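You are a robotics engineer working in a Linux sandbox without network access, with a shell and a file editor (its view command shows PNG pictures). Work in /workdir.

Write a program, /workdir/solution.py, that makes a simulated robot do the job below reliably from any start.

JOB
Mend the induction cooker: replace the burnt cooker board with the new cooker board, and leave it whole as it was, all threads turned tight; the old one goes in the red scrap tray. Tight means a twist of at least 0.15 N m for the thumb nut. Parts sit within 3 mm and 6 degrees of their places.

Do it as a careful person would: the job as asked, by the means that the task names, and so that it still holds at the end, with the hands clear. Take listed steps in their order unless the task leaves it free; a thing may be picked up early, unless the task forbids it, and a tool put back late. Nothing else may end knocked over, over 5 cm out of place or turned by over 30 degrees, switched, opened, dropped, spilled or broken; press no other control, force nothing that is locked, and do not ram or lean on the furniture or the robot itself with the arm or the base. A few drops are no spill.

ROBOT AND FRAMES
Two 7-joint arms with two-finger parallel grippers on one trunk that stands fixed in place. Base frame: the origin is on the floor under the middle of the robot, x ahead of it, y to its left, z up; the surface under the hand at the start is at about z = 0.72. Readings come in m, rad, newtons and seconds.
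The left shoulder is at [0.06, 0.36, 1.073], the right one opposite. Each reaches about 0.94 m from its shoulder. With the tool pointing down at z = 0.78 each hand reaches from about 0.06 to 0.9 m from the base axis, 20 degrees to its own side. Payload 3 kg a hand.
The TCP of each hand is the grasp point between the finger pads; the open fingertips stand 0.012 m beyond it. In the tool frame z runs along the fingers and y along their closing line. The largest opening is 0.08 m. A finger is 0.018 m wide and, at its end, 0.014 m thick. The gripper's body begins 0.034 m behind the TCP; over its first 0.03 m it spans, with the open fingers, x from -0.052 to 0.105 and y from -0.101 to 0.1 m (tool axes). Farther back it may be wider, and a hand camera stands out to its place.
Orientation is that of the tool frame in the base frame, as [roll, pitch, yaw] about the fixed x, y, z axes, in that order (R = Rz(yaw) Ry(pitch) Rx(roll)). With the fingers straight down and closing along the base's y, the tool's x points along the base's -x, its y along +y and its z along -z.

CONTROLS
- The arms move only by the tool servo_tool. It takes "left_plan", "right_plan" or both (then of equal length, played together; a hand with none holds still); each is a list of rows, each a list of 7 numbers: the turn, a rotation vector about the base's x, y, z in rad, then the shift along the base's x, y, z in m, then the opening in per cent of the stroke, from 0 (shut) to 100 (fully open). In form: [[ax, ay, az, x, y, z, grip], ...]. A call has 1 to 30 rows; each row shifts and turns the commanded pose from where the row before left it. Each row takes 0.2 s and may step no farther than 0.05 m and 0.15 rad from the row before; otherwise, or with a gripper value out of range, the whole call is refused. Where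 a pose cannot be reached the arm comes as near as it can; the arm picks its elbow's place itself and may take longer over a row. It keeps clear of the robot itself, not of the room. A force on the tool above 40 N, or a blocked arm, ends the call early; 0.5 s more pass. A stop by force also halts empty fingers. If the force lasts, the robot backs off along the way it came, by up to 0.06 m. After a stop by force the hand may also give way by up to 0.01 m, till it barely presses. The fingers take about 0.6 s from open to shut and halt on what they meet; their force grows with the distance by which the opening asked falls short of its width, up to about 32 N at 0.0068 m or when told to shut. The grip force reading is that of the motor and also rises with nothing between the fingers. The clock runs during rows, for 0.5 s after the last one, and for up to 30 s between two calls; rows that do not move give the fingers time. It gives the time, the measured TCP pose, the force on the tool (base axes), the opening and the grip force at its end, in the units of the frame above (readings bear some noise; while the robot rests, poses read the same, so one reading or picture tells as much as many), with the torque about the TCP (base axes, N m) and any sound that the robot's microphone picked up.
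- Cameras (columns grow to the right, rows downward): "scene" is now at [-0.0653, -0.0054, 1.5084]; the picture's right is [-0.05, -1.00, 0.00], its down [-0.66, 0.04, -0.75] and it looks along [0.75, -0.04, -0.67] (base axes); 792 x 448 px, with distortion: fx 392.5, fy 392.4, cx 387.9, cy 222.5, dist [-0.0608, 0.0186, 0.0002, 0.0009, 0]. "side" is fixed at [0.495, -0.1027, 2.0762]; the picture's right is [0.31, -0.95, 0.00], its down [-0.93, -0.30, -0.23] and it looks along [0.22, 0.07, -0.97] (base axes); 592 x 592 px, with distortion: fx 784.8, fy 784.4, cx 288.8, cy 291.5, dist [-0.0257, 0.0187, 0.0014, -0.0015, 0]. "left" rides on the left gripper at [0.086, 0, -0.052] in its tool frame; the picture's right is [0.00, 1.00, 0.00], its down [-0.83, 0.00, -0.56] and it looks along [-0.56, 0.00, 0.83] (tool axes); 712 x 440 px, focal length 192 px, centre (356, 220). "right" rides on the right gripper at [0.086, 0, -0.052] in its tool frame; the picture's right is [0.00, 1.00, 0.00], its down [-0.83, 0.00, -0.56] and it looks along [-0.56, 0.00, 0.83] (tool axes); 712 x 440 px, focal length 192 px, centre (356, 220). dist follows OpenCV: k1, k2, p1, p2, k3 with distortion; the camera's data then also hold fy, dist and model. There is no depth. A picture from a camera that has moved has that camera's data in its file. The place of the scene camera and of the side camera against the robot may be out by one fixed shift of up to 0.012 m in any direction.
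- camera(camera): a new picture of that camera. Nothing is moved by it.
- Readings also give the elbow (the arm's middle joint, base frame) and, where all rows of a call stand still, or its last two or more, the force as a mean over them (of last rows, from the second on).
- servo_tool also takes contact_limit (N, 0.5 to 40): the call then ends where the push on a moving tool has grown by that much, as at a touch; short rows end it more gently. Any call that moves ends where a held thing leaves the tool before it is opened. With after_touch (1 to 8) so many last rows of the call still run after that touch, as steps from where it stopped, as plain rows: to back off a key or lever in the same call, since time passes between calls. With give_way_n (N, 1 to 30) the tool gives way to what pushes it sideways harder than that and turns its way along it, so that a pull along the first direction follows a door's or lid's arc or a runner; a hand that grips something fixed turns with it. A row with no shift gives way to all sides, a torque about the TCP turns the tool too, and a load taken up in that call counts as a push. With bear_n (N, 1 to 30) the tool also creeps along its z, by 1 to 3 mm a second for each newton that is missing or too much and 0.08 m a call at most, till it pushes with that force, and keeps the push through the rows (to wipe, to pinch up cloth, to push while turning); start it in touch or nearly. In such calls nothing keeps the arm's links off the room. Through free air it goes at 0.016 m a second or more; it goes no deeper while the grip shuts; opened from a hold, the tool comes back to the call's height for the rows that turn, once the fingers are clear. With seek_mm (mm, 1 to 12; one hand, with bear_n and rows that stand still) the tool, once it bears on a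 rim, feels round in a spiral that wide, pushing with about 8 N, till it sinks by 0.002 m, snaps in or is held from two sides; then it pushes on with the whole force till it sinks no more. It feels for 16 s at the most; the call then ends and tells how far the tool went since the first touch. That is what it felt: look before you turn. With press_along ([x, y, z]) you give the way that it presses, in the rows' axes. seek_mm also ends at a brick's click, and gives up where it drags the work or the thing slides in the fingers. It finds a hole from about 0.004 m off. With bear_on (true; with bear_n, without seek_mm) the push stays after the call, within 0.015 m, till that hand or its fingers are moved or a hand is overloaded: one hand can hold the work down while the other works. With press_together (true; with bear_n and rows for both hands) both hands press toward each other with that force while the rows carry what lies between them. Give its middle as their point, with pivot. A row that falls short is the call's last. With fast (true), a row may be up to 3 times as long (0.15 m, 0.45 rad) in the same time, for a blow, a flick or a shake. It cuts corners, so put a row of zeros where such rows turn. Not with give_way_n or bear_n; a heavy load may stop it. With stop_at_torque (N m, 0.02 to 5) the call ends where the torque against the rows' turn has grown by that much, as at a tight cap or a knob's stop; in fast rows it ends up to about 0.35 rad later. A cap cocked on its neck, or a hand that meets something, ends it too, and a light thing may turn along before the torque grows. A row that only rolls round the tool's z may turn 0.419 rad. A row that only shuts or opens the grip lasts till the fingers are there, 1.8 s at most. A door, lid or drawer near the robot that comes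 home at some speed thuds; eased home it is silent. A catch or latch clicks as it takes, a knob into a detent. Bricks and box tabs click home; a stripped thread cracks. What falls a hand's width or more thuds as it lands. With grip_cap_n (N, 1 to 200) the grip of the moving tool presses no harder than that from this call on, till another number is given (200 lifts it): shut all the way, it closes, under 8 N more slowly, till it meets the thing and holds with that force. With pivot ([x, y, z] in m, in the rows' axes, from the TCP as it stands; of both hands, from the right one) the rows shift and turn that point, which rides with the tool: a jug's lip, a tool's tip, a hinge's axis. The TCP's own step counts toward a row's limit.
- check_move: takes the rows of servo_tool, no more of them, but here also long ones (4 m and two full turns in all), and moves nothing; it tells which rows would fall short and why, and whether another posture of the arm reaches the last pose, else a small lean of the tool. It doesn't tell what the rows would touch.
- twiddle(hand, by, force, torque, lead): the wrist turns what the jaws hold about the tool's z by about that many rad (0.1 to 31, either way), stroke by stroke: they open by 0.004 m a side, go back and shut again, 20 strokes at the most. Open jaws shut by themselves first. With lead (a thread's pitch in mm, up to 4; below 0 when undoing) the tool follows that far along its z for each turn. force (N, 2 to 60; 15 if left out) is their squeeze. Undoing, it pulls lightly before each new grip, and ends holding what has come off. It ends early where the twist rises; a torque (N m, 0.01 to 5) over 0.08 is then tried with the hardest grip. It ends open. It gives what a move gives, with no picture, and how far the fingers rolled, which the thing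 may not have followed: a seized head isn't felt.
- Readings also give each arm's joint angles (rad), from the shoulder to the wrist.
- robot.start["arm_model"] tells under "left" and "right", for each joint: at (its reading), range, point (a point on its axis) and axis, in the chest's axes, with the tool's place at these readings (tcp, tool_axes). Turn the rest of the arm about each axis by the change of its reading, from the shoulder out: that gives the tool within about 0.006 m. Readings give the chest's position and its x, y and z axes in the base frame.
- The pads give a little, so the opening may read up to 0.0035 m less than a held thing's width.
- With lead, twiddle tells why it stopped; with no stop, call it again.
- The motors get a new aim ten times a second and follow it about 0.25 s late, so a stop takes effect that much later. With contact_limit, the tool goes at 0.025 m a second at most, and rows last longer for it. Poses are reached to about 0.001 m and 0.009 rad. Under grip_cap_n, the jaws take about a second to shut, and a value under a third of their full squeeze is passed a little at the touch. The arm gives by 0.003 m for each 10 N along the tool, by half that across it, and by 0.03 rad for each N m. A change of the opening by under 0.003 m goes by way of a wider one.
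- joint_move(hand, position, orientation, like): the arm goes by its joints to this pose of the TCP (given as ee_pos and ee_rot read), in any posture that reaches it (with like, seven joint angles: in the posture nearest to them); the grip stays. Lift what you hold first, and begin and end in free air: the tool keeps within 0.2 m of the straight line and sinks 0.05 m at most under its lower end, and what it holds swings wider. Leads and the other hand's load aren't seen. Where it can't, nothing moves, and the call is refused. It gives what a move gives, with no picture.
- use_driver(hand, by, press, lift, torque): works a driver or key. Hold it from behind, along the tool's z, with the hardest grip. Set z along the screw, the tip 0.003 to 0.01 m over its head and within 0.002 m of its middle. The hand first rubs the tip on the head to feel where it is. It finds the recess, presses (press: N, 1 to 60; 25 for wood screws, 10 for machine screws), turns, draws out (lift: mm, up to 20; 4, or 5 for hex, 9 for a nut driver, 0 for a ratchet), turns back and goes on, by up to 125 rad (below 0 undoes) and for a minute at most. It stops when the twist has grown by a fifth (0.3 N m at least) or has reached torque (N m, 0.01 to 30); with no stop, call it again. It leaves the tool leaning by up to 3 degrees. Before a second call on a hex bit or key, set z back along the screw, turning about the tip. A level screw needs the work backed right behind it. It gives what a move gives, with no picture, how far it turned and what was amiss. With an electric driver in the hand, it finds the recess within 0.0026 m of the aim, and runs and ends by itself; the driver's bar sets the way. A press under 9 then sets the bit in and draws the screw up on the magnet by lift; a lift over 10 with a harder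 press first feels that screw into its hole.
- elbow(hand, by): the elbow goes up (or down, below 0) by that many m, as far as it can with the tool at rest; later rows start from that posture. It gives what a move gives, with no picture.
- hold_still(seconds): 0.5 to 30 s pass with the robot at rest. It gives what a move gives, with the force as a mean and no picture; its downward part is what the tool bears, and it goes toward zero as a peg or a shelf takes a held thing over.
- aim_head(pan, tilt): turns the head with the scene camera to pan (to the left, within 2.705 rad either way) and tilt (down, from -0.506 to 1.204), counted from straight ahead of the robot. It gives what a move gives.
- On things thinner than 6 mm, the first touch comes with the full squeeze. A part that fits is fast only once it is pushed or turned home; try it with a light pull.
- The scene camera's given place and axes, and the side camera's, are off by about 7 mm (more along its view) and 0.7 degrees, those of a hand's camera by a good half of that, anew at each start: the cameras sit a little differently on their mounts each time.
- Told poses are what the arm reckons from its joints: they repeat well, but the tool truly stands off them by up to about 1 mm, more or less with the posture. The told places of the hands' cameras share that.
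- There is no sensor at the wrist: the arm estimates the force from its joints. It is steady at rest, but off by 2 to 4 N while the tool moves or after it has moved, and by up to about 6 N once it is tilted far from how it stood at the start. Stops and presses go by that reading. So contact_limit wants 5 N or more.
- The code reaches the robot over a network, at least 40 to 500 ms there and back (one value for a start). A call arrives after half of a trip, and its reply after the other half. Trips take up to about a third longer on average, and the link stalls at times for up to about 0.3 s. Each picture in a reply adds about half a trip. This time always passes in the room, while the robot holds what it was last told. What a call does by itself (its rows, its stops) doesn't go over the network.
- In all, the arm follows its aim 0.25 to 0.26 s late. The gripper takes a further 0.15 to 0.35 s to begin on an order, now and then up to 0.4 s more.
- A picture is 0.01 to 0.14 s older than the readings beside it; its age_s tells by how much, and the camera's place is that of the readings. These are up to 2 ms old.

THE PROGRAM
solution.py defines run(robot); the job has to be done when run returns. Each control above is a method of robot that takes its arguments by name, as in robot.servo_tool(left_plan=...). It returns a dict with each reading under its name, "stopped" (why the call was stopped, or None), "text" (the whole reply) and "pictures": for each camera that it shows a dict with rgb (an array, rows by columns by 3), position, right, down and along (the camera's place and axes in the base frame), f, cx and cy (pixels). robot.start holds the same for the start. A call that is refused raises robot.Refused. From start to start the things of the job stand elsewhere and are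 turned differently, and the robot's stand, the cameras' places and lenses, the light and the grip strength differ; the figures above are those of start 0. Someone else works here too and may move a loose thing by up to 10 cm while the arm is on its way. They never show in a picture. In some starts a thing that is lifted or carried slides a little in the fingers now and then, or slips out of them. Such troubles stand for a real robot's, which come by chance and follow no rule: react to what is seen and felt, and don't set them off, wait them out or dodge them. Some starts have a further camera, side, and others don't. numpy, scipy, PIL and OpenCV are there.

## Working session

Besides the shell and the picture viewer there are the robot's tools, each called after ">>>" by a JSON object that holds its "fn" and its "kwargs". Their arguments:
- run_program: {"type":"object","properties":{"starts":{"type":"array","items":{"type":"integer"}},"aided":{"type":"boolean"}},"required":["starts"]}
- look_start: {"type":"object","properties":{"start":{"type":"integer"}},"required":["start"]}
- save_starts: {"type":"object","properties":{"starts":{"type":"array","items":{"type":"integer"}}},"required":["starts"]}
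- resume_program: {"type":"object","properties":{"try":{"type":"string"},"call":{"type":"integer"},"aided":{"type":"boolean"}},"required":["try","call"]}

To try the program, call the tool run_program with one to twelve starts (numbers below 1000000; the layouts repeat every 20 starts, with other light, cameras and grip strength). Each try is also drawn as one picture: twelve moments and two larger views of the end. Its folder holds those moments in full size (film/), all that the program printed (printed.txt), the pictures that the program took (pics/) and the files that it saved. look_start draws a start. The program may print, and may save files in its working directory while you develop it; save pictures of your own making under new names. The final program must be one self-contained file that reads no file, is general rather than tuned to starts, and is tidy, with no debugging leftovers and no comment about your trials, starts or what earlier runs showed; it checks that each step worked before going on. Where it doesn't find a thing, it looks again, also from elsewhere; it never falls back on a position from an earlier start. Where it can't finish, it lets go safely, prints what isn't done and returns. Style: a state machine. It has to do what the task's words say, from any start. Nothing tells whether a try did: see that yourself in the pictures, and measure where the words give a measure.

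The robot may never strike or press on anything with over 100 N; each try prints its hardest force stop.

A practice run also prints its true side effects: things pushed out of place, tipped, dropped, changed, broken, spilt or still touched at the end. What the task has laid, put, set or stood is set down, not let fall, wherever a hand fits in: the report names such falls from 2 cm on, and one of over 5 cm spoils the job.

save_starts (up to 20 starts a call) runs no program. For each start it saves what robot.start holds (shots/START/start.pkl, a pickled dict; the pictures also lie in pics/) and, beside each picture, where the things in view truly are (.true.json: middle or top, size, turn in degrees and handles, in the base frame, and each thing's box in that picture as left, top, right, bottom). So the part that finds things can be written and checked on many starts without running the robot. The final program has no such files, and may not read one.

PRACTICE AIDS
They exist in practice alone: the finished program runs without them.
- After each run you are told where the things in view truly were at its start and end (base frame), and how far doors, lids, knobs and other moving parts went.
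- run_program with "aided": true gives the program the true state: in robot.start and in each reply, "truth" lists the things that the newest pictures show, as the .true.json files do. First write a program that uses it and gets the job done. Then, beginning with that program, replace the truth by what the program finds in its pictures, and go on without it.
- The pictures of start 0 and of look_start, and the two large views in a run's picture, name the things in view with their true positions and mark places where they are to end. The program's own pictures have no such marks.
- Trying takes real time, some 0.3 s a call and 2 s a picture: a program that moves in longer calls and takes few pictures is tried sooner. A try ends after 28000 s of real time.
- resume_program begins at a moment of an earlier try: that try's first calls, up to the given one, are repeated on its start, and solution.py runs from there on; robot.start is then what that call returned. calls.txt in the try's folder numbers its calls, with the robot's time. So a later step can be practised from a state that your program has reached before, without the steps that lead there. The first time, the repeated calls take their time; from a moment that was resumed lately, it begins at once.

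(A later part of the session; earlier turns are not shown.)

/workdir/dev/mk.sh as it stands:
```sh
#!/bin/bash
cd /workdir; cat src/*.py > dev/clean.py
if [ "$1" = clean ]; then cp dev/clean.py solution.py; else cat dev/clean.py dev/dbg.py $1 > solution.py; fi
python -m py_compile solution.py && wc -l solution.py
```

>>> {"fn": "run_program", "kwargs": {"starts": [300,301,302,303,304,305,306,307,308,309,310,311]}}

```text
start 300: the program ran to its end; ended at 1185 s after 673 calls; force stops 0; side effects: none; picture: runs/033_start300/film.png
truly, at the start (base frame, m): new cooker board middle [0.811, -0.274, 0.744], turned -146.0 degrees; heating coil middle [0.757, 0.01, 0.769], turned -90.0 degrees; thumb nut middle [0.808, -0.069, 0.772], turned -90.0 degrees; thumb nut middle [0.808, 0.089, 0.772], turned -90.0 degrees; thumb nut middle [0.663, 0.01, 0.772], turned -90.0 degrees; burnt cooker board middle [0.815, 0.01, 0.744], turned -90.0 degrees; scrap top [0.836, 0.288, 0.724], turned -92.0 degrees; spare board pad middle [0.838, -0.24, 0.725], turned -125.0 degrees; opened induction cooker middle [0.745, 0.01, 0.745], turned -90.0 degrees; red scrap tray middle [0.836, 0.288, 0.731], turned -92.0 degrees
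truly, at the end (base frame, m): new cooker board middle [0.807, 0.008, 0.744], turned -90.0 degrees; heating coil middle [0.749, 0.007, 0.769], turned -90.0 degrees; thumb nut middle [0.8, -0.072, 0.772], turned -11.0 degrees; thumb nut middle [0.8, 0.086, 0.772], turned 4.0 degrees; thumb nut middle [0.655, 0.007, 0.772], turned -2.0 degrees; burnt cooker board middle [0.835, 0.288, 0.738], turned -92.0 degrees; scrap top [0.836, 0.288, 0.724], turned -92.0 degrees; red scrap tray middle [0.836, 0.288, 0.731], turned -92.0 degrees; spare board pad middle [0.838, -0.24, 0.725], turned -125.0 degrees
The cooker is mended.

start 301: the program ran to its end; ended at 1193 s after 672 calls; force stops 0; side effects: none; picture: runs/033_start301/film.png
truly, at the start (base frame, m): new cooker board middle [0.671, -0.246, 0.741], turned -165.0 degrees; heating coil middle [0.757, 0.01, 0.769], turned -90.0 degrees; thumb nut middle [0.808, -0.069, 0.772], turned -90.0 degrees; thumb nut middle [0.808, 0.089, 0.772], turned -90.0 degrees; thumb nut middle [0.663, 0.01, 0.772], turned -90.0 degrees; burnt cooker board middle [0.815, 0.01, 0.744], turned -90.0 degrees; scrap top [0.814, 0.326, 0.724], turned -59.0 degrees; opened induction cooker middle [0.745, 0.01, 0.745], turned -90.0 degrees; red scrap tray middle [0.814, 0.326, 0.731], turned -59.0 degrees; spare board pad middle [0.771, -0.232, 0.725], turned -88.0 degrees
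truly, at the end (base frame, m): new cooker board middle [0.812, 0.011, 0.744], turned -89.0 degrees; heating coil middle [0.755, 0.01, 0.769], turned -89.0 degrees; thumb nut middle [0.807, -0.068, 0.772], turned -4.0 degrees; thumb nut middle [0.805, 0.089, 0.772], turned -14.0 degrees; thumb nut middle [0.66, 0.009, 0.772], turned 2.0 degrees; burnt cooker board middle [0.814, 0.325, 0.738], turned -60.0 degrees; scrap top [0.813, 0.331, 0.724], turned -60.0 degrees; spare board pad middle [0.771, -0.232, 0.725], turned -88.0 degrees; red scrap tray middle [0.813, 0.331, 0.731], turned -60.0 degrees
While trying to put the burnt board in the tray: stopped in row 14 (left hand): the held thing left the tool
The cooker is mended.

start 302: the program ran to its end; ended at 1373 s after 944 calls; force stops 0; side effects: none; picture: runs/033_start302/film.png
truly, at the start (base frame, m): new cooker board middle [0.727, -0.207, 0.744], turned 62.0 degrees; heating coil middle [0.757, 0.01, 0.769], turned -90.0 degrees; thumb nut middle [0.808, -0.069, 0.772], turned -90.0 degrees; thumb nut middle [0.808, 0.089, 0.772], turned -90.0 degrees; thumb nut middle [0.663, 0.01, 0.772], turned -90.0 degrees; burnt cooker board middle [0.815, 0.01, 0.744], turned -90.0 degrees; scrap top [0.832, 0.306, 0.724], turned -113.0 degrees; spare board pad middle [0.783, -0.253, 0.725], turned -92.0 degrees; opened induction cooker middle [0.745, 0.01, 0.745], turned -90.0 degrees; red scrap tray middle [0.832, 0.306, 0.731], turned -113.0 degrees
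truly, at the end (base frame, m): new cooker board middle [0.601, -0.344, 0.734], turned -120.0 degrees; heating coil middle [0.635, 0.374, 0.73], turned -90.0 degrees; thumb nut middle [0.632, -0.191, 0.727], turned -141.0 degrees; thumb nut middle [0.628, 0.246, 0.727], turned -22.0 degrees; thumb nut middle [0.614, -0.242, 0.727], turned -179.0 degrees; burnt cooker board middle [0.832, 0.307, 0.738], turned 66.0 degrees; scrap top [0.832, 0.306, 0.724], turned -113.0 degrees; spare board pad middle [0.783, -0.253, 0.725], turned -92.0 degrees; red scrap tray middle [0.832, 0.306, 0.731], turned -113.0 degrees; opened induction cooker middle [0.719, 0.03, 0.745], turned -92.0 degrees
While trying to put the new board in its seat: the new board does not go into its seat
While trying to put the new board in its seat: the new board does not go into its seat
While trying to put the new board in its seat: the new board does not go into its seat
While trying to put the new board in its seat: the new board does not go into its seat
While trying to put the new board in its seat: the new board does not go into its seat
While trying to put the new board in its seat: the new board does not go into its seat
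While trying to put the new board in its seat: the new board does not go into its seat
While trying to put the new board in its seat: the new board does not go into its seat
While trying to put the new board in its seat: the new board does not go into its seat
Not done: put the new board in its seat; put the coil in its seat; set the left thumb nut on its thread; turn the left thumb nut tight; set the front thumb nut on its thread; turn the front thumb nut tight; set the right thumb nut on its thread; turn the right thumb nut tight

start 303: the program ran to its end; ended at 1432 s after 753 calls; force stops 0; side effects: none; picture: runs/033_start303/film.png
truly, at the start (base frame, m): new cooker board middle [0.741, -0.214, 0.744], turned 75.0 degrees; heating coil middle [0.757, 0.01, 0.769], turned -90.0 degrees; thumb nut middle [0.808, -0.069, 0.772], turned -90.0 degrees; thumb nut middle [0.808, 0.089, 0.772], turned -90.0 degrees; thumb nut middle [0.663, 0.01, 0.772], turned -90.0 degrees; burnt cooker board middle [0.815, 0.01, 0.744], turned -90.0 degrees; scrap top [0.779, 0.312, 0.724], turned -84.0 degrees; red scrap tray middle [0.779, 0.312, 0.731], turned -84.0 degrees; spare board pad middle [0.798, -0.228, 0.725], turned -72.0 degrees; opened induction cooker middle [0.745, 0.01, 0.745], turned -90.0 degrees
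truly, at the end (base frame, m): new cooker board middle [0.813, 0.006, 0.744], turned -90.0 degrees; heating coil middle [0.756, 0.007, 0.769], turned -91.0 degrees; thumb nut middle [0.806, -0.072, 0.772], turned -3.0 degrees; thumb nut middle [0.808, 0.085, 0.772], turned -17.0 degrees; thumb nut middle [0.662, 0.008, 0.772], turned -3.0 degrees; burnt cooker board middle [0.779, 0.31, 0.738], turned -83.0 degrees; scrap top [0.779, 0.312, 0.724], turned -84.0 degrees; red scrap tray middle [0.779, 0.312, 0.731], turned -84.0 degrees; spare board pad middle [0.798, -0.228, 0.725], turned -72.0 degrees
While trying to set the front thumb nut on its thread: the front thumb nut has slipped out of the fingers
The cooker is mended.

start 304: the program ran to its end; ended at 1699 s after 1035 calls; force stops 0; side effects: none; picture: runs/033_start304/film.png
truly, at the start (base frame, m): new cooker board middle [0.816, -0.296, 0.744], turned 33.0 degrees; heating coil middle [0.757, 0.01, 0.769], turned -90.0 degrees; thumb nut middle [0.808, -0.069, 0.772], turned -90.0 degrees; thumb nut middle [0.808, 0.089, 0.772], turned -90.0 degrees; thumb nut middle [0.663, 0.01, 0.772], turned -90.0 degrees; burnt cooker board middle [0.815, 0.01, 0.744], turned -90.0 degrees; scrap top [0.803, 0.277, 0.724], turned -101.0 degrees; spare board pad middle [0.789, -0.257, 0.725], turned -108.0 degrees; opened induction cooker middle [0.745, 0.01, 0.745], turned -90.0 degrees; red scrap tray middle [0.803, 0.277, 0.731], turned -101.0 degrees
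truly, at the end (base frame, m): new cooker board middle [0.818, 0.006, 0.744], turned -92.0 degrees; heating coil middle [0.667, 0.469, 0.73], turned -90.0 degrees; thumb nut middle [0.646, -0.202, 0.727], turned -131.0 degrees; thumb nut middle [0.659, 0.219, 0.727], turned -28.0 degrees; thumb nut middle [0.643, -0.255, 0.727], turned -143.0 degrees; burnt cooker board middle [0.802, 0.272, 0.738], turned -102.0 degrees; scrap top [0.803, 0.277, 0.724], turned -101.0 degrees; spare board pad middle [0.789, -0.257, 0.725], turned -108.0 degrees; red scrap tray middle [0.803, 0.277, 0.731], turned -101.0 degrees
While trying to put the coil in its seat: the coil does not go into its seat
While trying to put the coil in its seat: the coil does not go into its seat
While trying to put the coil in its seat: the coil does not go into its seat
While trying to put the coil in its seat: the coil does not go into its seat
While trying to put the coil in its seat: the coil does not go into its seat
While trying to put the coil in its seat: the coil does not go into its seat
While trying to put the coil in its seat: the coil does not go into its seat
While trying to put the coil in its seat: the coil does not go into its seat
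While trying to put the coil in its seat: the coil does not go into its seat
While trying to put the coil in its seat: the coil does not go into its seat
Not done: put the coil in its seat; set the left thumb nut on its thread; turn the left thumb nut tight; set the front thumb nut on its thread; turn the front thumb nut tight; set the right thumb nut on its thread; turn the right thumb nut tight

start 305: the program ran to its end; ended at 1316 s after 700 calls; force stops 0; side effects: none; picture: runs/033_start305/film.png
truly, at the start (base frame, m): new cooker board middle [0.827, -0.288, 0.744], turned 67.0 degrees; heating coil middle [0.757, 0.01, 0.769], turned -90.0 degrees; thumb nut middle [0.808, -0.069, 0.772], turned -90.0 degrees; thumb nut middle [0.808, 0.089, 0.772], turned -90.0 degrees; thumb nut middle [0.663, 0.01, 0.772], turned -90.0 degrees; burnt cooker board middle [0.815, 0.01, 0.744], turned -90.0 degrees; scrap top [0.822, 0.246, 0.724], turned -89.0 degrees; opened induction cooker middle [0.745, 0.01, 0.745], turned -90.0 degrees
truly, at the end (base frame, m): new cooker board middle [0.808, 0.008, 0.744], turned -90.0 degrees; heating coil middle [0.75, 0.008, 0.769], turned -90.0 degrees; thumb nut middle [0.801, -0.071, 0.772], turned -3.0 degrees; thumb nut middle [0.802, 0.087, 0.772], turned -5.0 degrees; thumb nut middle [0.656, 0.008, 0.772], turned 0.0 degrees; burnt cooker board middle [0.822, 0.246, 0.738], turned -89.0 degrees; scrap top [0.822, 0.246, 0.724], turned -89.0 degrees; red scrap tray middle [0.822, 0.246, 0.731], turned -89.0 degrees; spare board pad middle [0.862, -0.239, 0.725], turned -102.0 degrees
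The cooker is mended.

start 306: the program ran to its end; ended at 1412 s after 696 calls; force stops 0; side effects: none; picture: runs/033_start306/film.png
truly, at the start (base frame, m): new cooker board middle [0.704, -0.253, 0.741], turned -94.0 degrees; heating coil middle [0.757, 0.01, 0.769], turned -90.0 degrees; thumb nut middle [0.808, -0.069, 0.772], turned -90.0 degrees; thumb nut middle [0.808, 0.089, 0.772], turned -90.0 degrees; thumb nut middle [0.663, 0.01, 0.772], turned -90.0 degrees; burnt cooker board middle [0.815, 0.01, 0.744], turned -90.0 degrees; scrap top [0.811, 0.334, 0.724], turned -81.0 degrees; spare board pad middle [0.798, -0.245, 0.725], turned -82.0 degrees; opened induction cooker middle [0.745, 0.01, 0.745], turned -90.0 degrees; red scrap tray middle [0.811, 0.334, 0.731], turned -81.0 degrees
truly, at the end (base frame, m): new cooker board middle [0.813, 0.005, 0.744], turned -91.0 degrees; heating coil middle [0.757, 0.006, 0.769], turned -91.0 degrees; thumb nut middle [0.805, -0.074, 0.772], turned -74.0 degrees; thumb nut middle [0.808, 0.084, 0.772], turned -151.0 degrees; thumb nut middle [0.662, 0.008, 0.772], turned 0.0 degrees; burnt cooker board middle [0.81, 0.333, 0.738], turned -80.0 degrees; scrap top [0.811, 0.334, 0.724], turned -81.0 degrees; red scrap tray middle [0.811, 0.334, 0.731], turned -81.0 degrees; spare board pad middle [0.798, -0.245, 0.725], turned -82.0 degrees
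While trying to unscrew the left thumb nut: stopped in row 8 (left hand): the held thing left the tool
While trying to set the right thumb nut on its thread: the right thumb nut is not where it was
The cooker is mended.

start 307: the program ran to its end; ended at 1308 s after 695 calls; force stops 0; side effects: none; picture: runs/033_start307/film.png
truly, at the start (base frame, m): new cooker board middle [0.798, -0.409, 0.743], turned 52.0 degrees; heating coil middle [0.757, -0.09, 0.769], turned -90.0 degrees; thumb nut middle [0.808, -0.169, 0.772], turned -90.0 degrees; thumb nut middle [0.808, -0.011, 0.772], turned -90.0 degrees; thumb nut middle [0.663, -0.09, 0.772], turned -90.0 degrees; burnt cooker board middle [0.815, -0.09, 0.744], turned -90.0 degrees; scrap top [0.764, 0.21, 0.724], turned -55.0 degrees; red scrap tray middle [0.764, 0.21, 0.731], turned -55.0 degrees; spare board pad middle [0.844, -0.335, 0.725], turned -110.0 degrees; opened induction cooker middle [0.745, -0.09, 0.745], turned -90.0 degrees
truly, at the end (base frame, m): new cooker board middle [0.815, -0.091, 0.744], turned -90.0 degrees; heating coil middle [0.759, -0.092, 0.769], turned -90.0 degrees; thumb nut middle [0.809, -0.171, 0.772], turned -2.0 degrees; thumb nut middle [0.809, -0.013, 0.772], turned -133.0 degrees; thumb nut middle [0.664, -0.092, 0.772], turned 1.0 degrees; burnt cooker board middle [0.764, 0.21, 0.738], turned -54.0 degrees; scrap top [0.764, 0.21, 0.724], turned -55.0 degrees; red scrap tray middle [0.764, 0.21, 0.731], turned -55.0 degrees; spare board pad middle [0.845, -0.335, 0.725], turned -110.0 degrees; opened induction cooker middle [0.746, -0.092, 0.745], turned -90.0 degrees
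The cooker is mended.

start 308: the program ran to its end; ended at 1131 s after 694 calls; force stops 0; side effects: none; picture: runs/033_start308/film.png
truly, at the start (base frame, m): new cooker board middle [0.662, -0.243, 0.741], turned -141.0 degrees; heating coil middle [0.757, 0.01, 0.769], turned -90.0 degrees; thumb nut middle [0.808, -0.069, 0.772], turned -90.0 degrees; thumb nut middle [0.808, 0.089, 0.772], turned -90.0 degrees; thumb nut middle [0.663, 0.01, 0.772], turned -90.0 degrees; burnt cooker board middle [0.815, 0.01, 0.744], turned -90.0 degrees; scrap top [0.779, 0.332, 0.724], turned -105.0 degrees; red scrap tray middle [0.779, 0.332, 0.731], turned -105.0 degrees; spare board pad middle [0.763, -0.232, 0.725], turned -105.0 degrees; opened induction cooker middle [0.745, 0.01, 0.745], turned -90.0 degrees
truly, at the end (base frame, m): new cooker board middle [0.81, 0.007, 0.744], turned -90.0 degrees; heating coil middle [0.754, 0.006, 0.769], turned -91.0 degrees; thumb nut middle [0.803, -0.073, 0.772], turned -3.0 degrees; thumb nut middle [0.805, 0.085, 0.772], turned -1.0 degrees; thumb nut middle [0.659, 0.008, 0.772], turned 2.0 degrees; burnt cooker board middle [0.777, 0.331, 0.738], turned -105.0 degrees; scrap top [0.779, 0.332, 0.724], turned -105.0 degrees; red scrap tray middle [0.779, 0.332, 0.731], turned -105.0 degrees; spare board pad middle [0.763, -0.232, 0.725], turned -105.0 degrees
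The cooker is mended.

start 309: the program ran to its end; ended at 1401 s after 804 calls; force stops 0; side effects: none; picture: runs/033_start309/film.png
truly, at the start (base frame, m): new cooker board middle [0.798, -0.339, 0.744], turned -71.0 degrees; heating coil middle [0.757, 0.01, 0.769], turned -90.0 degrees; thumb nut middle [0.808, -0.069, 0.772], turned -90.0 degrees; thumb nut middle [0.808, 0.089, 0.772], turned -90.0 degrees; thumb nut middle [0.663, 0.01, 0.772], turned -90.0 degrees; burnt cooker board middle [0.815, 0.01, 0.744], turned -90.0 degrees; scrap top [0.794, 0.282, 0.724], turned -113.0 degrees; spare board pad middle [0.792, -0.256, 0.725], turned -113.0 degrees; opened induction cooker middle [0.745, 0.01, 0.745], turned -90.0 degrees; red scrap tray middle [0.794, 0.282, 0.731], turned -113.0 degrees
truly, at the end (base frame, m): new cooker board middle [0.807, -0.001, 0.744], turned -91.0 degrees; heating coil middle [0.749, -0.001, 0.769], turned -91.0 degrees; thumb nut middle [0.799, -0.08, 0.772], turned 18.0 degrees; thumb nut middle [0.801, 0.077, 0.772], turned 91.0 degrees; thumb nut middle [0.655, 0.001, 0.772], turned 2.0 degrees; burnt cooker board middle [0.796, 0.282, 0.738], turned 66.0 degrees; scrap top [0.794, 0.282, 0.724], turned -113.0 degrees; red scrap tray middle [0.794, 0.282, 0.731], turned -113.0 degrees; spare board pad middle [0.792, -0.256, 0.725], turned -113.0 degrees
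While trying to set the left thumb nut on its thread: the left thumb nut is not where it was
While trying to set the left thumb nut on its thread: the left thumb nut has slid to the fingertips
While trying to set the front thumb nut on its thread: stopped in row 14 (right hand): the held thing left the tool
The cooker is mended.

start 310: the program ran to its end; ended at 1414 s after 676 calls; force stops 0; side effects: none; picture: runs/033_start310/film.png
truly, at the start (base frame, m): new cooker board middle [0.803, -0.297, 0.744], turned 90.0 degrees; heating coil middle [0.757, 0.01, 0.769], turned -90.0 degrees; thumb nut middle [0.808, -0.069, 0.772], turned -90.0 degrees; thumb nut middle [0.808, 0.089, 0.772], turned -90.0 degrees; thumb nut middle [0.663, 0.01, 0.772], turned -90.0 degrees; burnt cooker board middle [0.815, 0.01, 0.744], turned -90.0 degrees; scrap top [0.808, 0.285, 0.724], turned -57.0 degrees; red scrap tray middle [0.808, 0.285, 0.731], turned -57.0 degrees; spare board pad middle [0.785, -0.233, 0.725], turned -70.0 degrees; opened induction cooker middle [0.745, 0.01, 0.745], turned -90.0 degrees
truly, at the end (base frame, m): new cooker board middle [0.805, 0.007, 0.744], turned -90.0 degrees; heating coil middle [0.748, 0.007, 0.769], turned -90.0 degrees; thumb nut middle [0.798, -0.072, 0.772], turned -134.0 degrees; thumb nut middle [0.799, 0.086, 0.772], turned 0.0 degrees; thumb nut middle [0.653, 0.007, 0.772], turned -3.0 degrees; burnt cooker board middle [0.808, 0.284, 0.738], turned -57.0 degrees; scrap top [0.808, 0.285, 0.724], turned -57.0 degrees; red scrap tray middle [0.808, 0.285, 0.731], turned -57.0 degrees; spare board pad middle [0.785, -0.233, 0.725], turned -70.0 degrees
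The cooker is mended.

start 311: the program ran to its end; ended at 1156 s after 700 calls; force stops 0; side effects: none; picture: runs/033_start311/film.png
truly, at the start (base frame, m): new cooker board middle [0.822, -0.251, 0.744], turned 142.0 degrees; heating coil middle [0.757, 0.01, 0.769], turned -90.0 degrees; thumb nut middle [0.808, -0.069, 0.772], turned -90.0 degrees; thumb nut middle [0.808, 0.089, 0.772], turned -90.0 degrees; thumb nut middle [0.663, 0.01, 0.772], turned -90.0 degrees; burnt cooker board middle [0.815, 0.01, 0.744], turned -90.0 degrees; scrap top [0.782, 0.306, 0.724], turned -113.0 degrees; opened induction cooker middle [0.745, 0.01, 0.745], turned -90.0 degrees; spare board pad middle [0.853, -0.243, 0.725], turned -83.0 degrees; red scrap tray middle [0.782, 0.306, 0.731], turned -113.0 degrees
truly, at the end (base frame, m): new cooker board middle [0.811, 0.012, 0.744], turned -89.0 degrees; heating coil middle [0.754, 0.011, 0.769], turned -89.0 degrees; thumb nut middle [0.805, -0.067, 0.772], turned 18.0 degrees; thumb nut middle [0.804, 0.09, 0.772], turned 5.0 degrees; thumb nut middle [0.659, 0.01, 0.772], turned 1.0 degrees; burnt cooker board middle [0.781, 0.306, 0.738], turned 66.0 degrees; scrap top [0.782, 0.306, 0.724], turned -113.0 degrees; red scrap tray middle [0.782, 0.306, 0.731], turned -113.0 degrees; spare board pad middle [0.853, -0.243, 0.725], turned -83.0 degrees
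While trying to set the right thumb nut on its thread: stopped in row 15 (right hand): the held thing left the tool
While trying to set the right thumb nut on its thread: the right thumb nut is not where it was
The cooker is mended.
```

```bash
cd /workdir; sed -n 1,3p runs/033_start302/calls.txt | cut -c1-200; sed -n 275,345p runs/033_start302/calls.txt | cut -c1-110 | awk '{printf "%s:%s:%s ", $1,$2,substr($4,1,3)}'; echo; sed -n 335,400p runs/033_start304/calls.txt | awk '{printf "%s:%s:%s ", $1,$2,substr($4,1,3)}'; echo; cat dev/resume.py; ls runs/033_start302/pics/*.png | wc -l
```

```text
1 1.6 s servo_tool
2 2.9 s servo_tool
3 5.7 s servo_tool
275:497.9:ser 276:500.1:ser 277:500.1:cam 278:505.5:ser 279:505.6:cam 280:506.3:ser 281:510.9:ser 282:512.5:ser 283:512.5:cam 284:513.8:ser 285:515.3:ser 286:518.7:ser 287:518.7:cam 288:521.3:ser 289:521.4:cam 290:524.0:ser 291:524.1:cam 292:528.1:ser 293:529.0:elb 294:529.9:elb 295:530.8:elb 296:530.8:cam 297:531.6:ser 298:533.8:ser 299:534.9:ser 300:537.1:ser 301:537.1:cam 302:541.9:ser 303:542.0:cam 304:542.8:ser 305:545.7:ser 306:545.8:cam 307:546.6:ser 308:546.6:cam 309:547.7:ser 310:547.7:cam 311:548.5:ser 312:548.6:cam 313:549.4:ser 314:549.4:cam 315:554.9:ser 316:556.5:ser 317:556.5:cam 318:557.5:ser 319:557.6:cam 320:558.4:ser 321:558.5:cam 322:559.3:ser 323:559.3:cam 324:560.1:ser 325:560.2:cam 326:561.0:ser 327:561.0:cam 328:566.3:ser 329:567.8:ser 330:567.9:cam 331:568.9:ser 332:569.0:cam 333:569.8:ser 334:569.8:cam 335:570.7:ser 336:570.7:cam 337:571.5:ser 338:571.6:cam 339:577.2:ser 340:578.8:ser 341:578.8:cam 342:579.8:ser 343:579.9:cam 344:585.4:ser 345:586.9:ser 
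335:637.0:ser 336:639.1:ser 337:639.4:cam 338:640.6:ser 339:640.8:cam 340:641.8:ser 341:642.0:cam 342:643.0:ser 343:643.2:cam 344:644.3:ser 345:644.5:cam 346:645.5:ser 347:645.7:cam 348:646.7:ser 349:653.1:ser 350:655.2:ser 351:655.4:cam 352:656.5:ser 353:656.7:cam 354:657.7:ser 355:657.9:cam 356:664.5:ser 357:666.6:ser 358:666.8:cam 359:668.0:ser 360:668.2:cam 361:669.2:ser 362:669.4:cam 363:670.5:ser 364:670.6:cam 365:677.2:ser 366:679.3:ser 367:679.4:cam 368:680.7:ser 369:680.9:cam 370:681.9:ser 371:682.1:cam 372:683.1:ser 373:683.3:cam 374:689.8:ser 375:692.0:ser 376:692.9:ser 377:697.9:ser 378:698.0:cam 379:699.0:ser 380:703.5:ser 381:705.9:ser 382:707.0:ser 383:708.7:ser 384:710.6:ser 385:710.8:cam 386:714.0:ser 387:714.2:cam 388:717.4:ser 389:717.6:cam 390:719.6:ser 391:719.8:cam 392:720.8:ser 393:723.0:ser 394:724.4:ser 395:726.7:ser 396:726.9:cam 397:732.8:ser 398:733.0:cam 399:734.3:ser 400:734.5:cam 
"""resume.py RUN CALL [stop-state] : builds solution.py that takes up the job's state at a ===== line."""
import sys,pickle,re,subprocess,numpy as np
name,call=sys.argv[1],int(sys.argv[2]); extra=open(sys.argv[3]).read() if len(sys.argv)>3 else ''
d='/workdir/runs/'+name; recs=pickle.load(open(d+'/views.pkl','rb'))
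log=open(d+'/dbg.txt').read().split('\n')
line=[l for l in log if '=====' in l and int(l.split()[1][1:])<=call][-1]; print(line)
st=line.split('|')[1].split(); drawn=float(st[-1])/1e3
poses={}
for r in recs:
    if r['n']<=call:
        poses.update({n:p for n,p in r['others']})
        if r['ok']: poses[r['part']]=r['pose']
exec(open('/workdir/dev/core.py').read()); R=Run(name); mounts={}
for r in recs:
    if r['n']>46 and r['n'] in R.files: mounts.setdefault('left' if 'left' in R.files[r['n']][-9:] else 'right',r['mount'].tolist())
open('/tmp/x.py','w').write(f'''
def _resume(j):
    _L['n']={call}
    P={ {n:p.tolist() for n,p in poses.items()} }; M={mounts}
    for a in j.arms: a.mount=np.array(M[a.name]); a.opening=a.width
    for p,s in zip(j.parts,{st[:8]}):
        p.status=[x for x in Status if x.name[:3]==s][0]
        if p.name in P: p.pose=np.array(P[p.name])
    j.drawn={drawn}
    for a in j.arms:
        a.bare=np.ones(GRID.shape[:2],bool)
_HOOKS.append(_resume)
'''+extra)
subprocess.run(['/workdir/dev/mk.sh','/tmp/x.py'])
329
```

View /workdir/runs/033_start302/film.png

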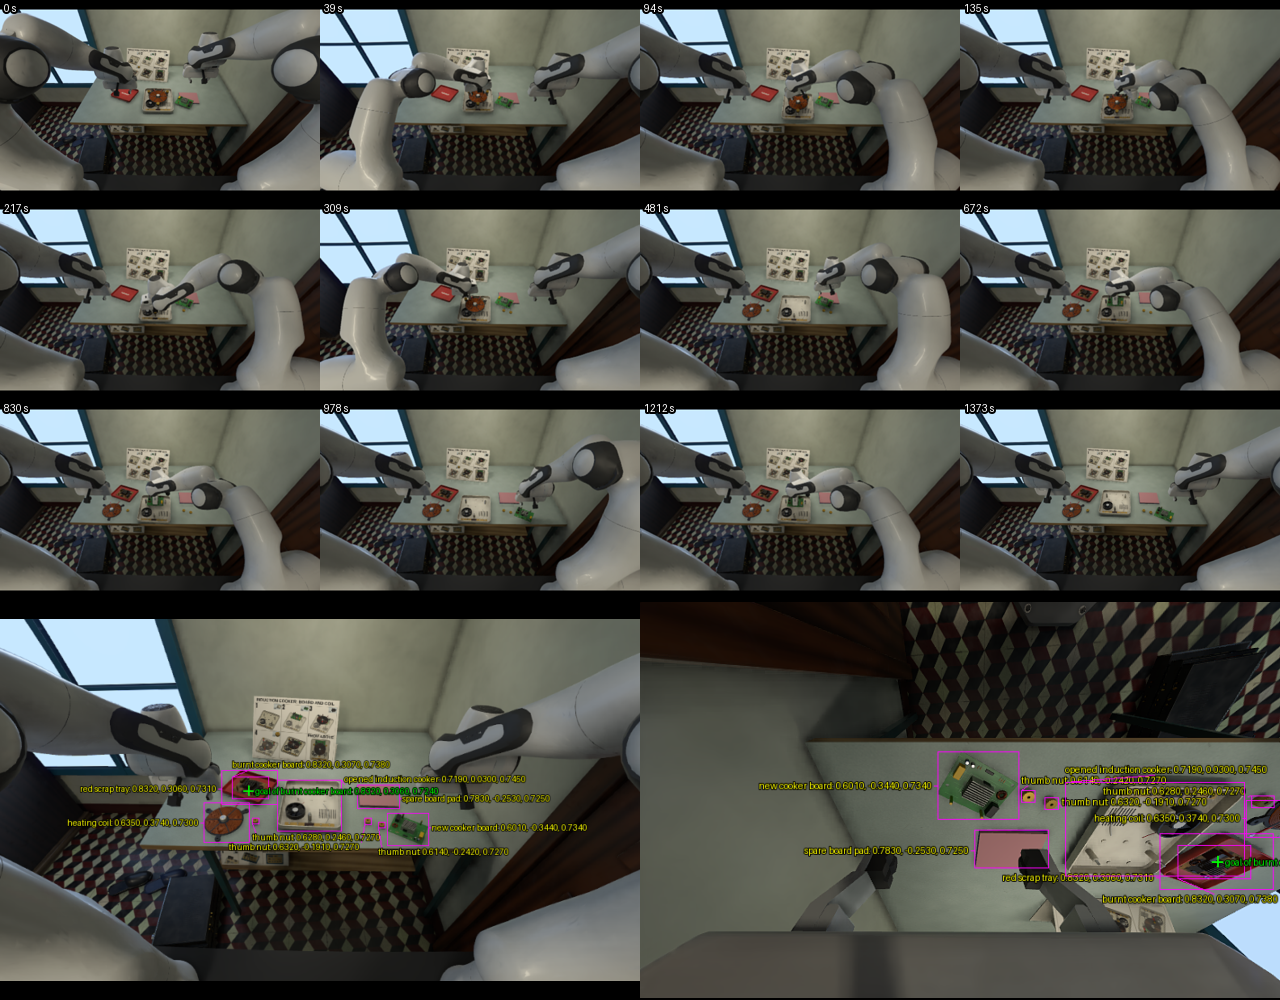

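```bash
cd /workdir && ls && ls runs | tail -20 && wc -l src/* && cat dev/mk.sh
```

```text
__pycache__
dev
pics
runs
shots
solution.py
src
start0
032_start204
032_start205
032_start206
032_start207
032_start208
032_start209
032_start210
032_start211
033_start300
033_start301
033_start302
033_start303
033_start304
033_start305
033_start306
033_start307
033_start308
033_start309
033_start310
033_start311
   93 src/a_geometry.py
  103 src/b_shape.py
  132 src/c_parts.py
  173 src/d_vision.py
  351 src/e_part.py
  198 src/f_arm.py
  669 src/g_job.py
 1719 total
#!/bin/bash
cd /workdir; cat src/*.py > dev/clean.py
if [ "$1" = clean ]; then cp dev/clean.py solution.py; else cat dev/clean.py dev/dbg.py $1 > solution.py; fi
python -m py_compile solution.py && wc -l solution.py
```

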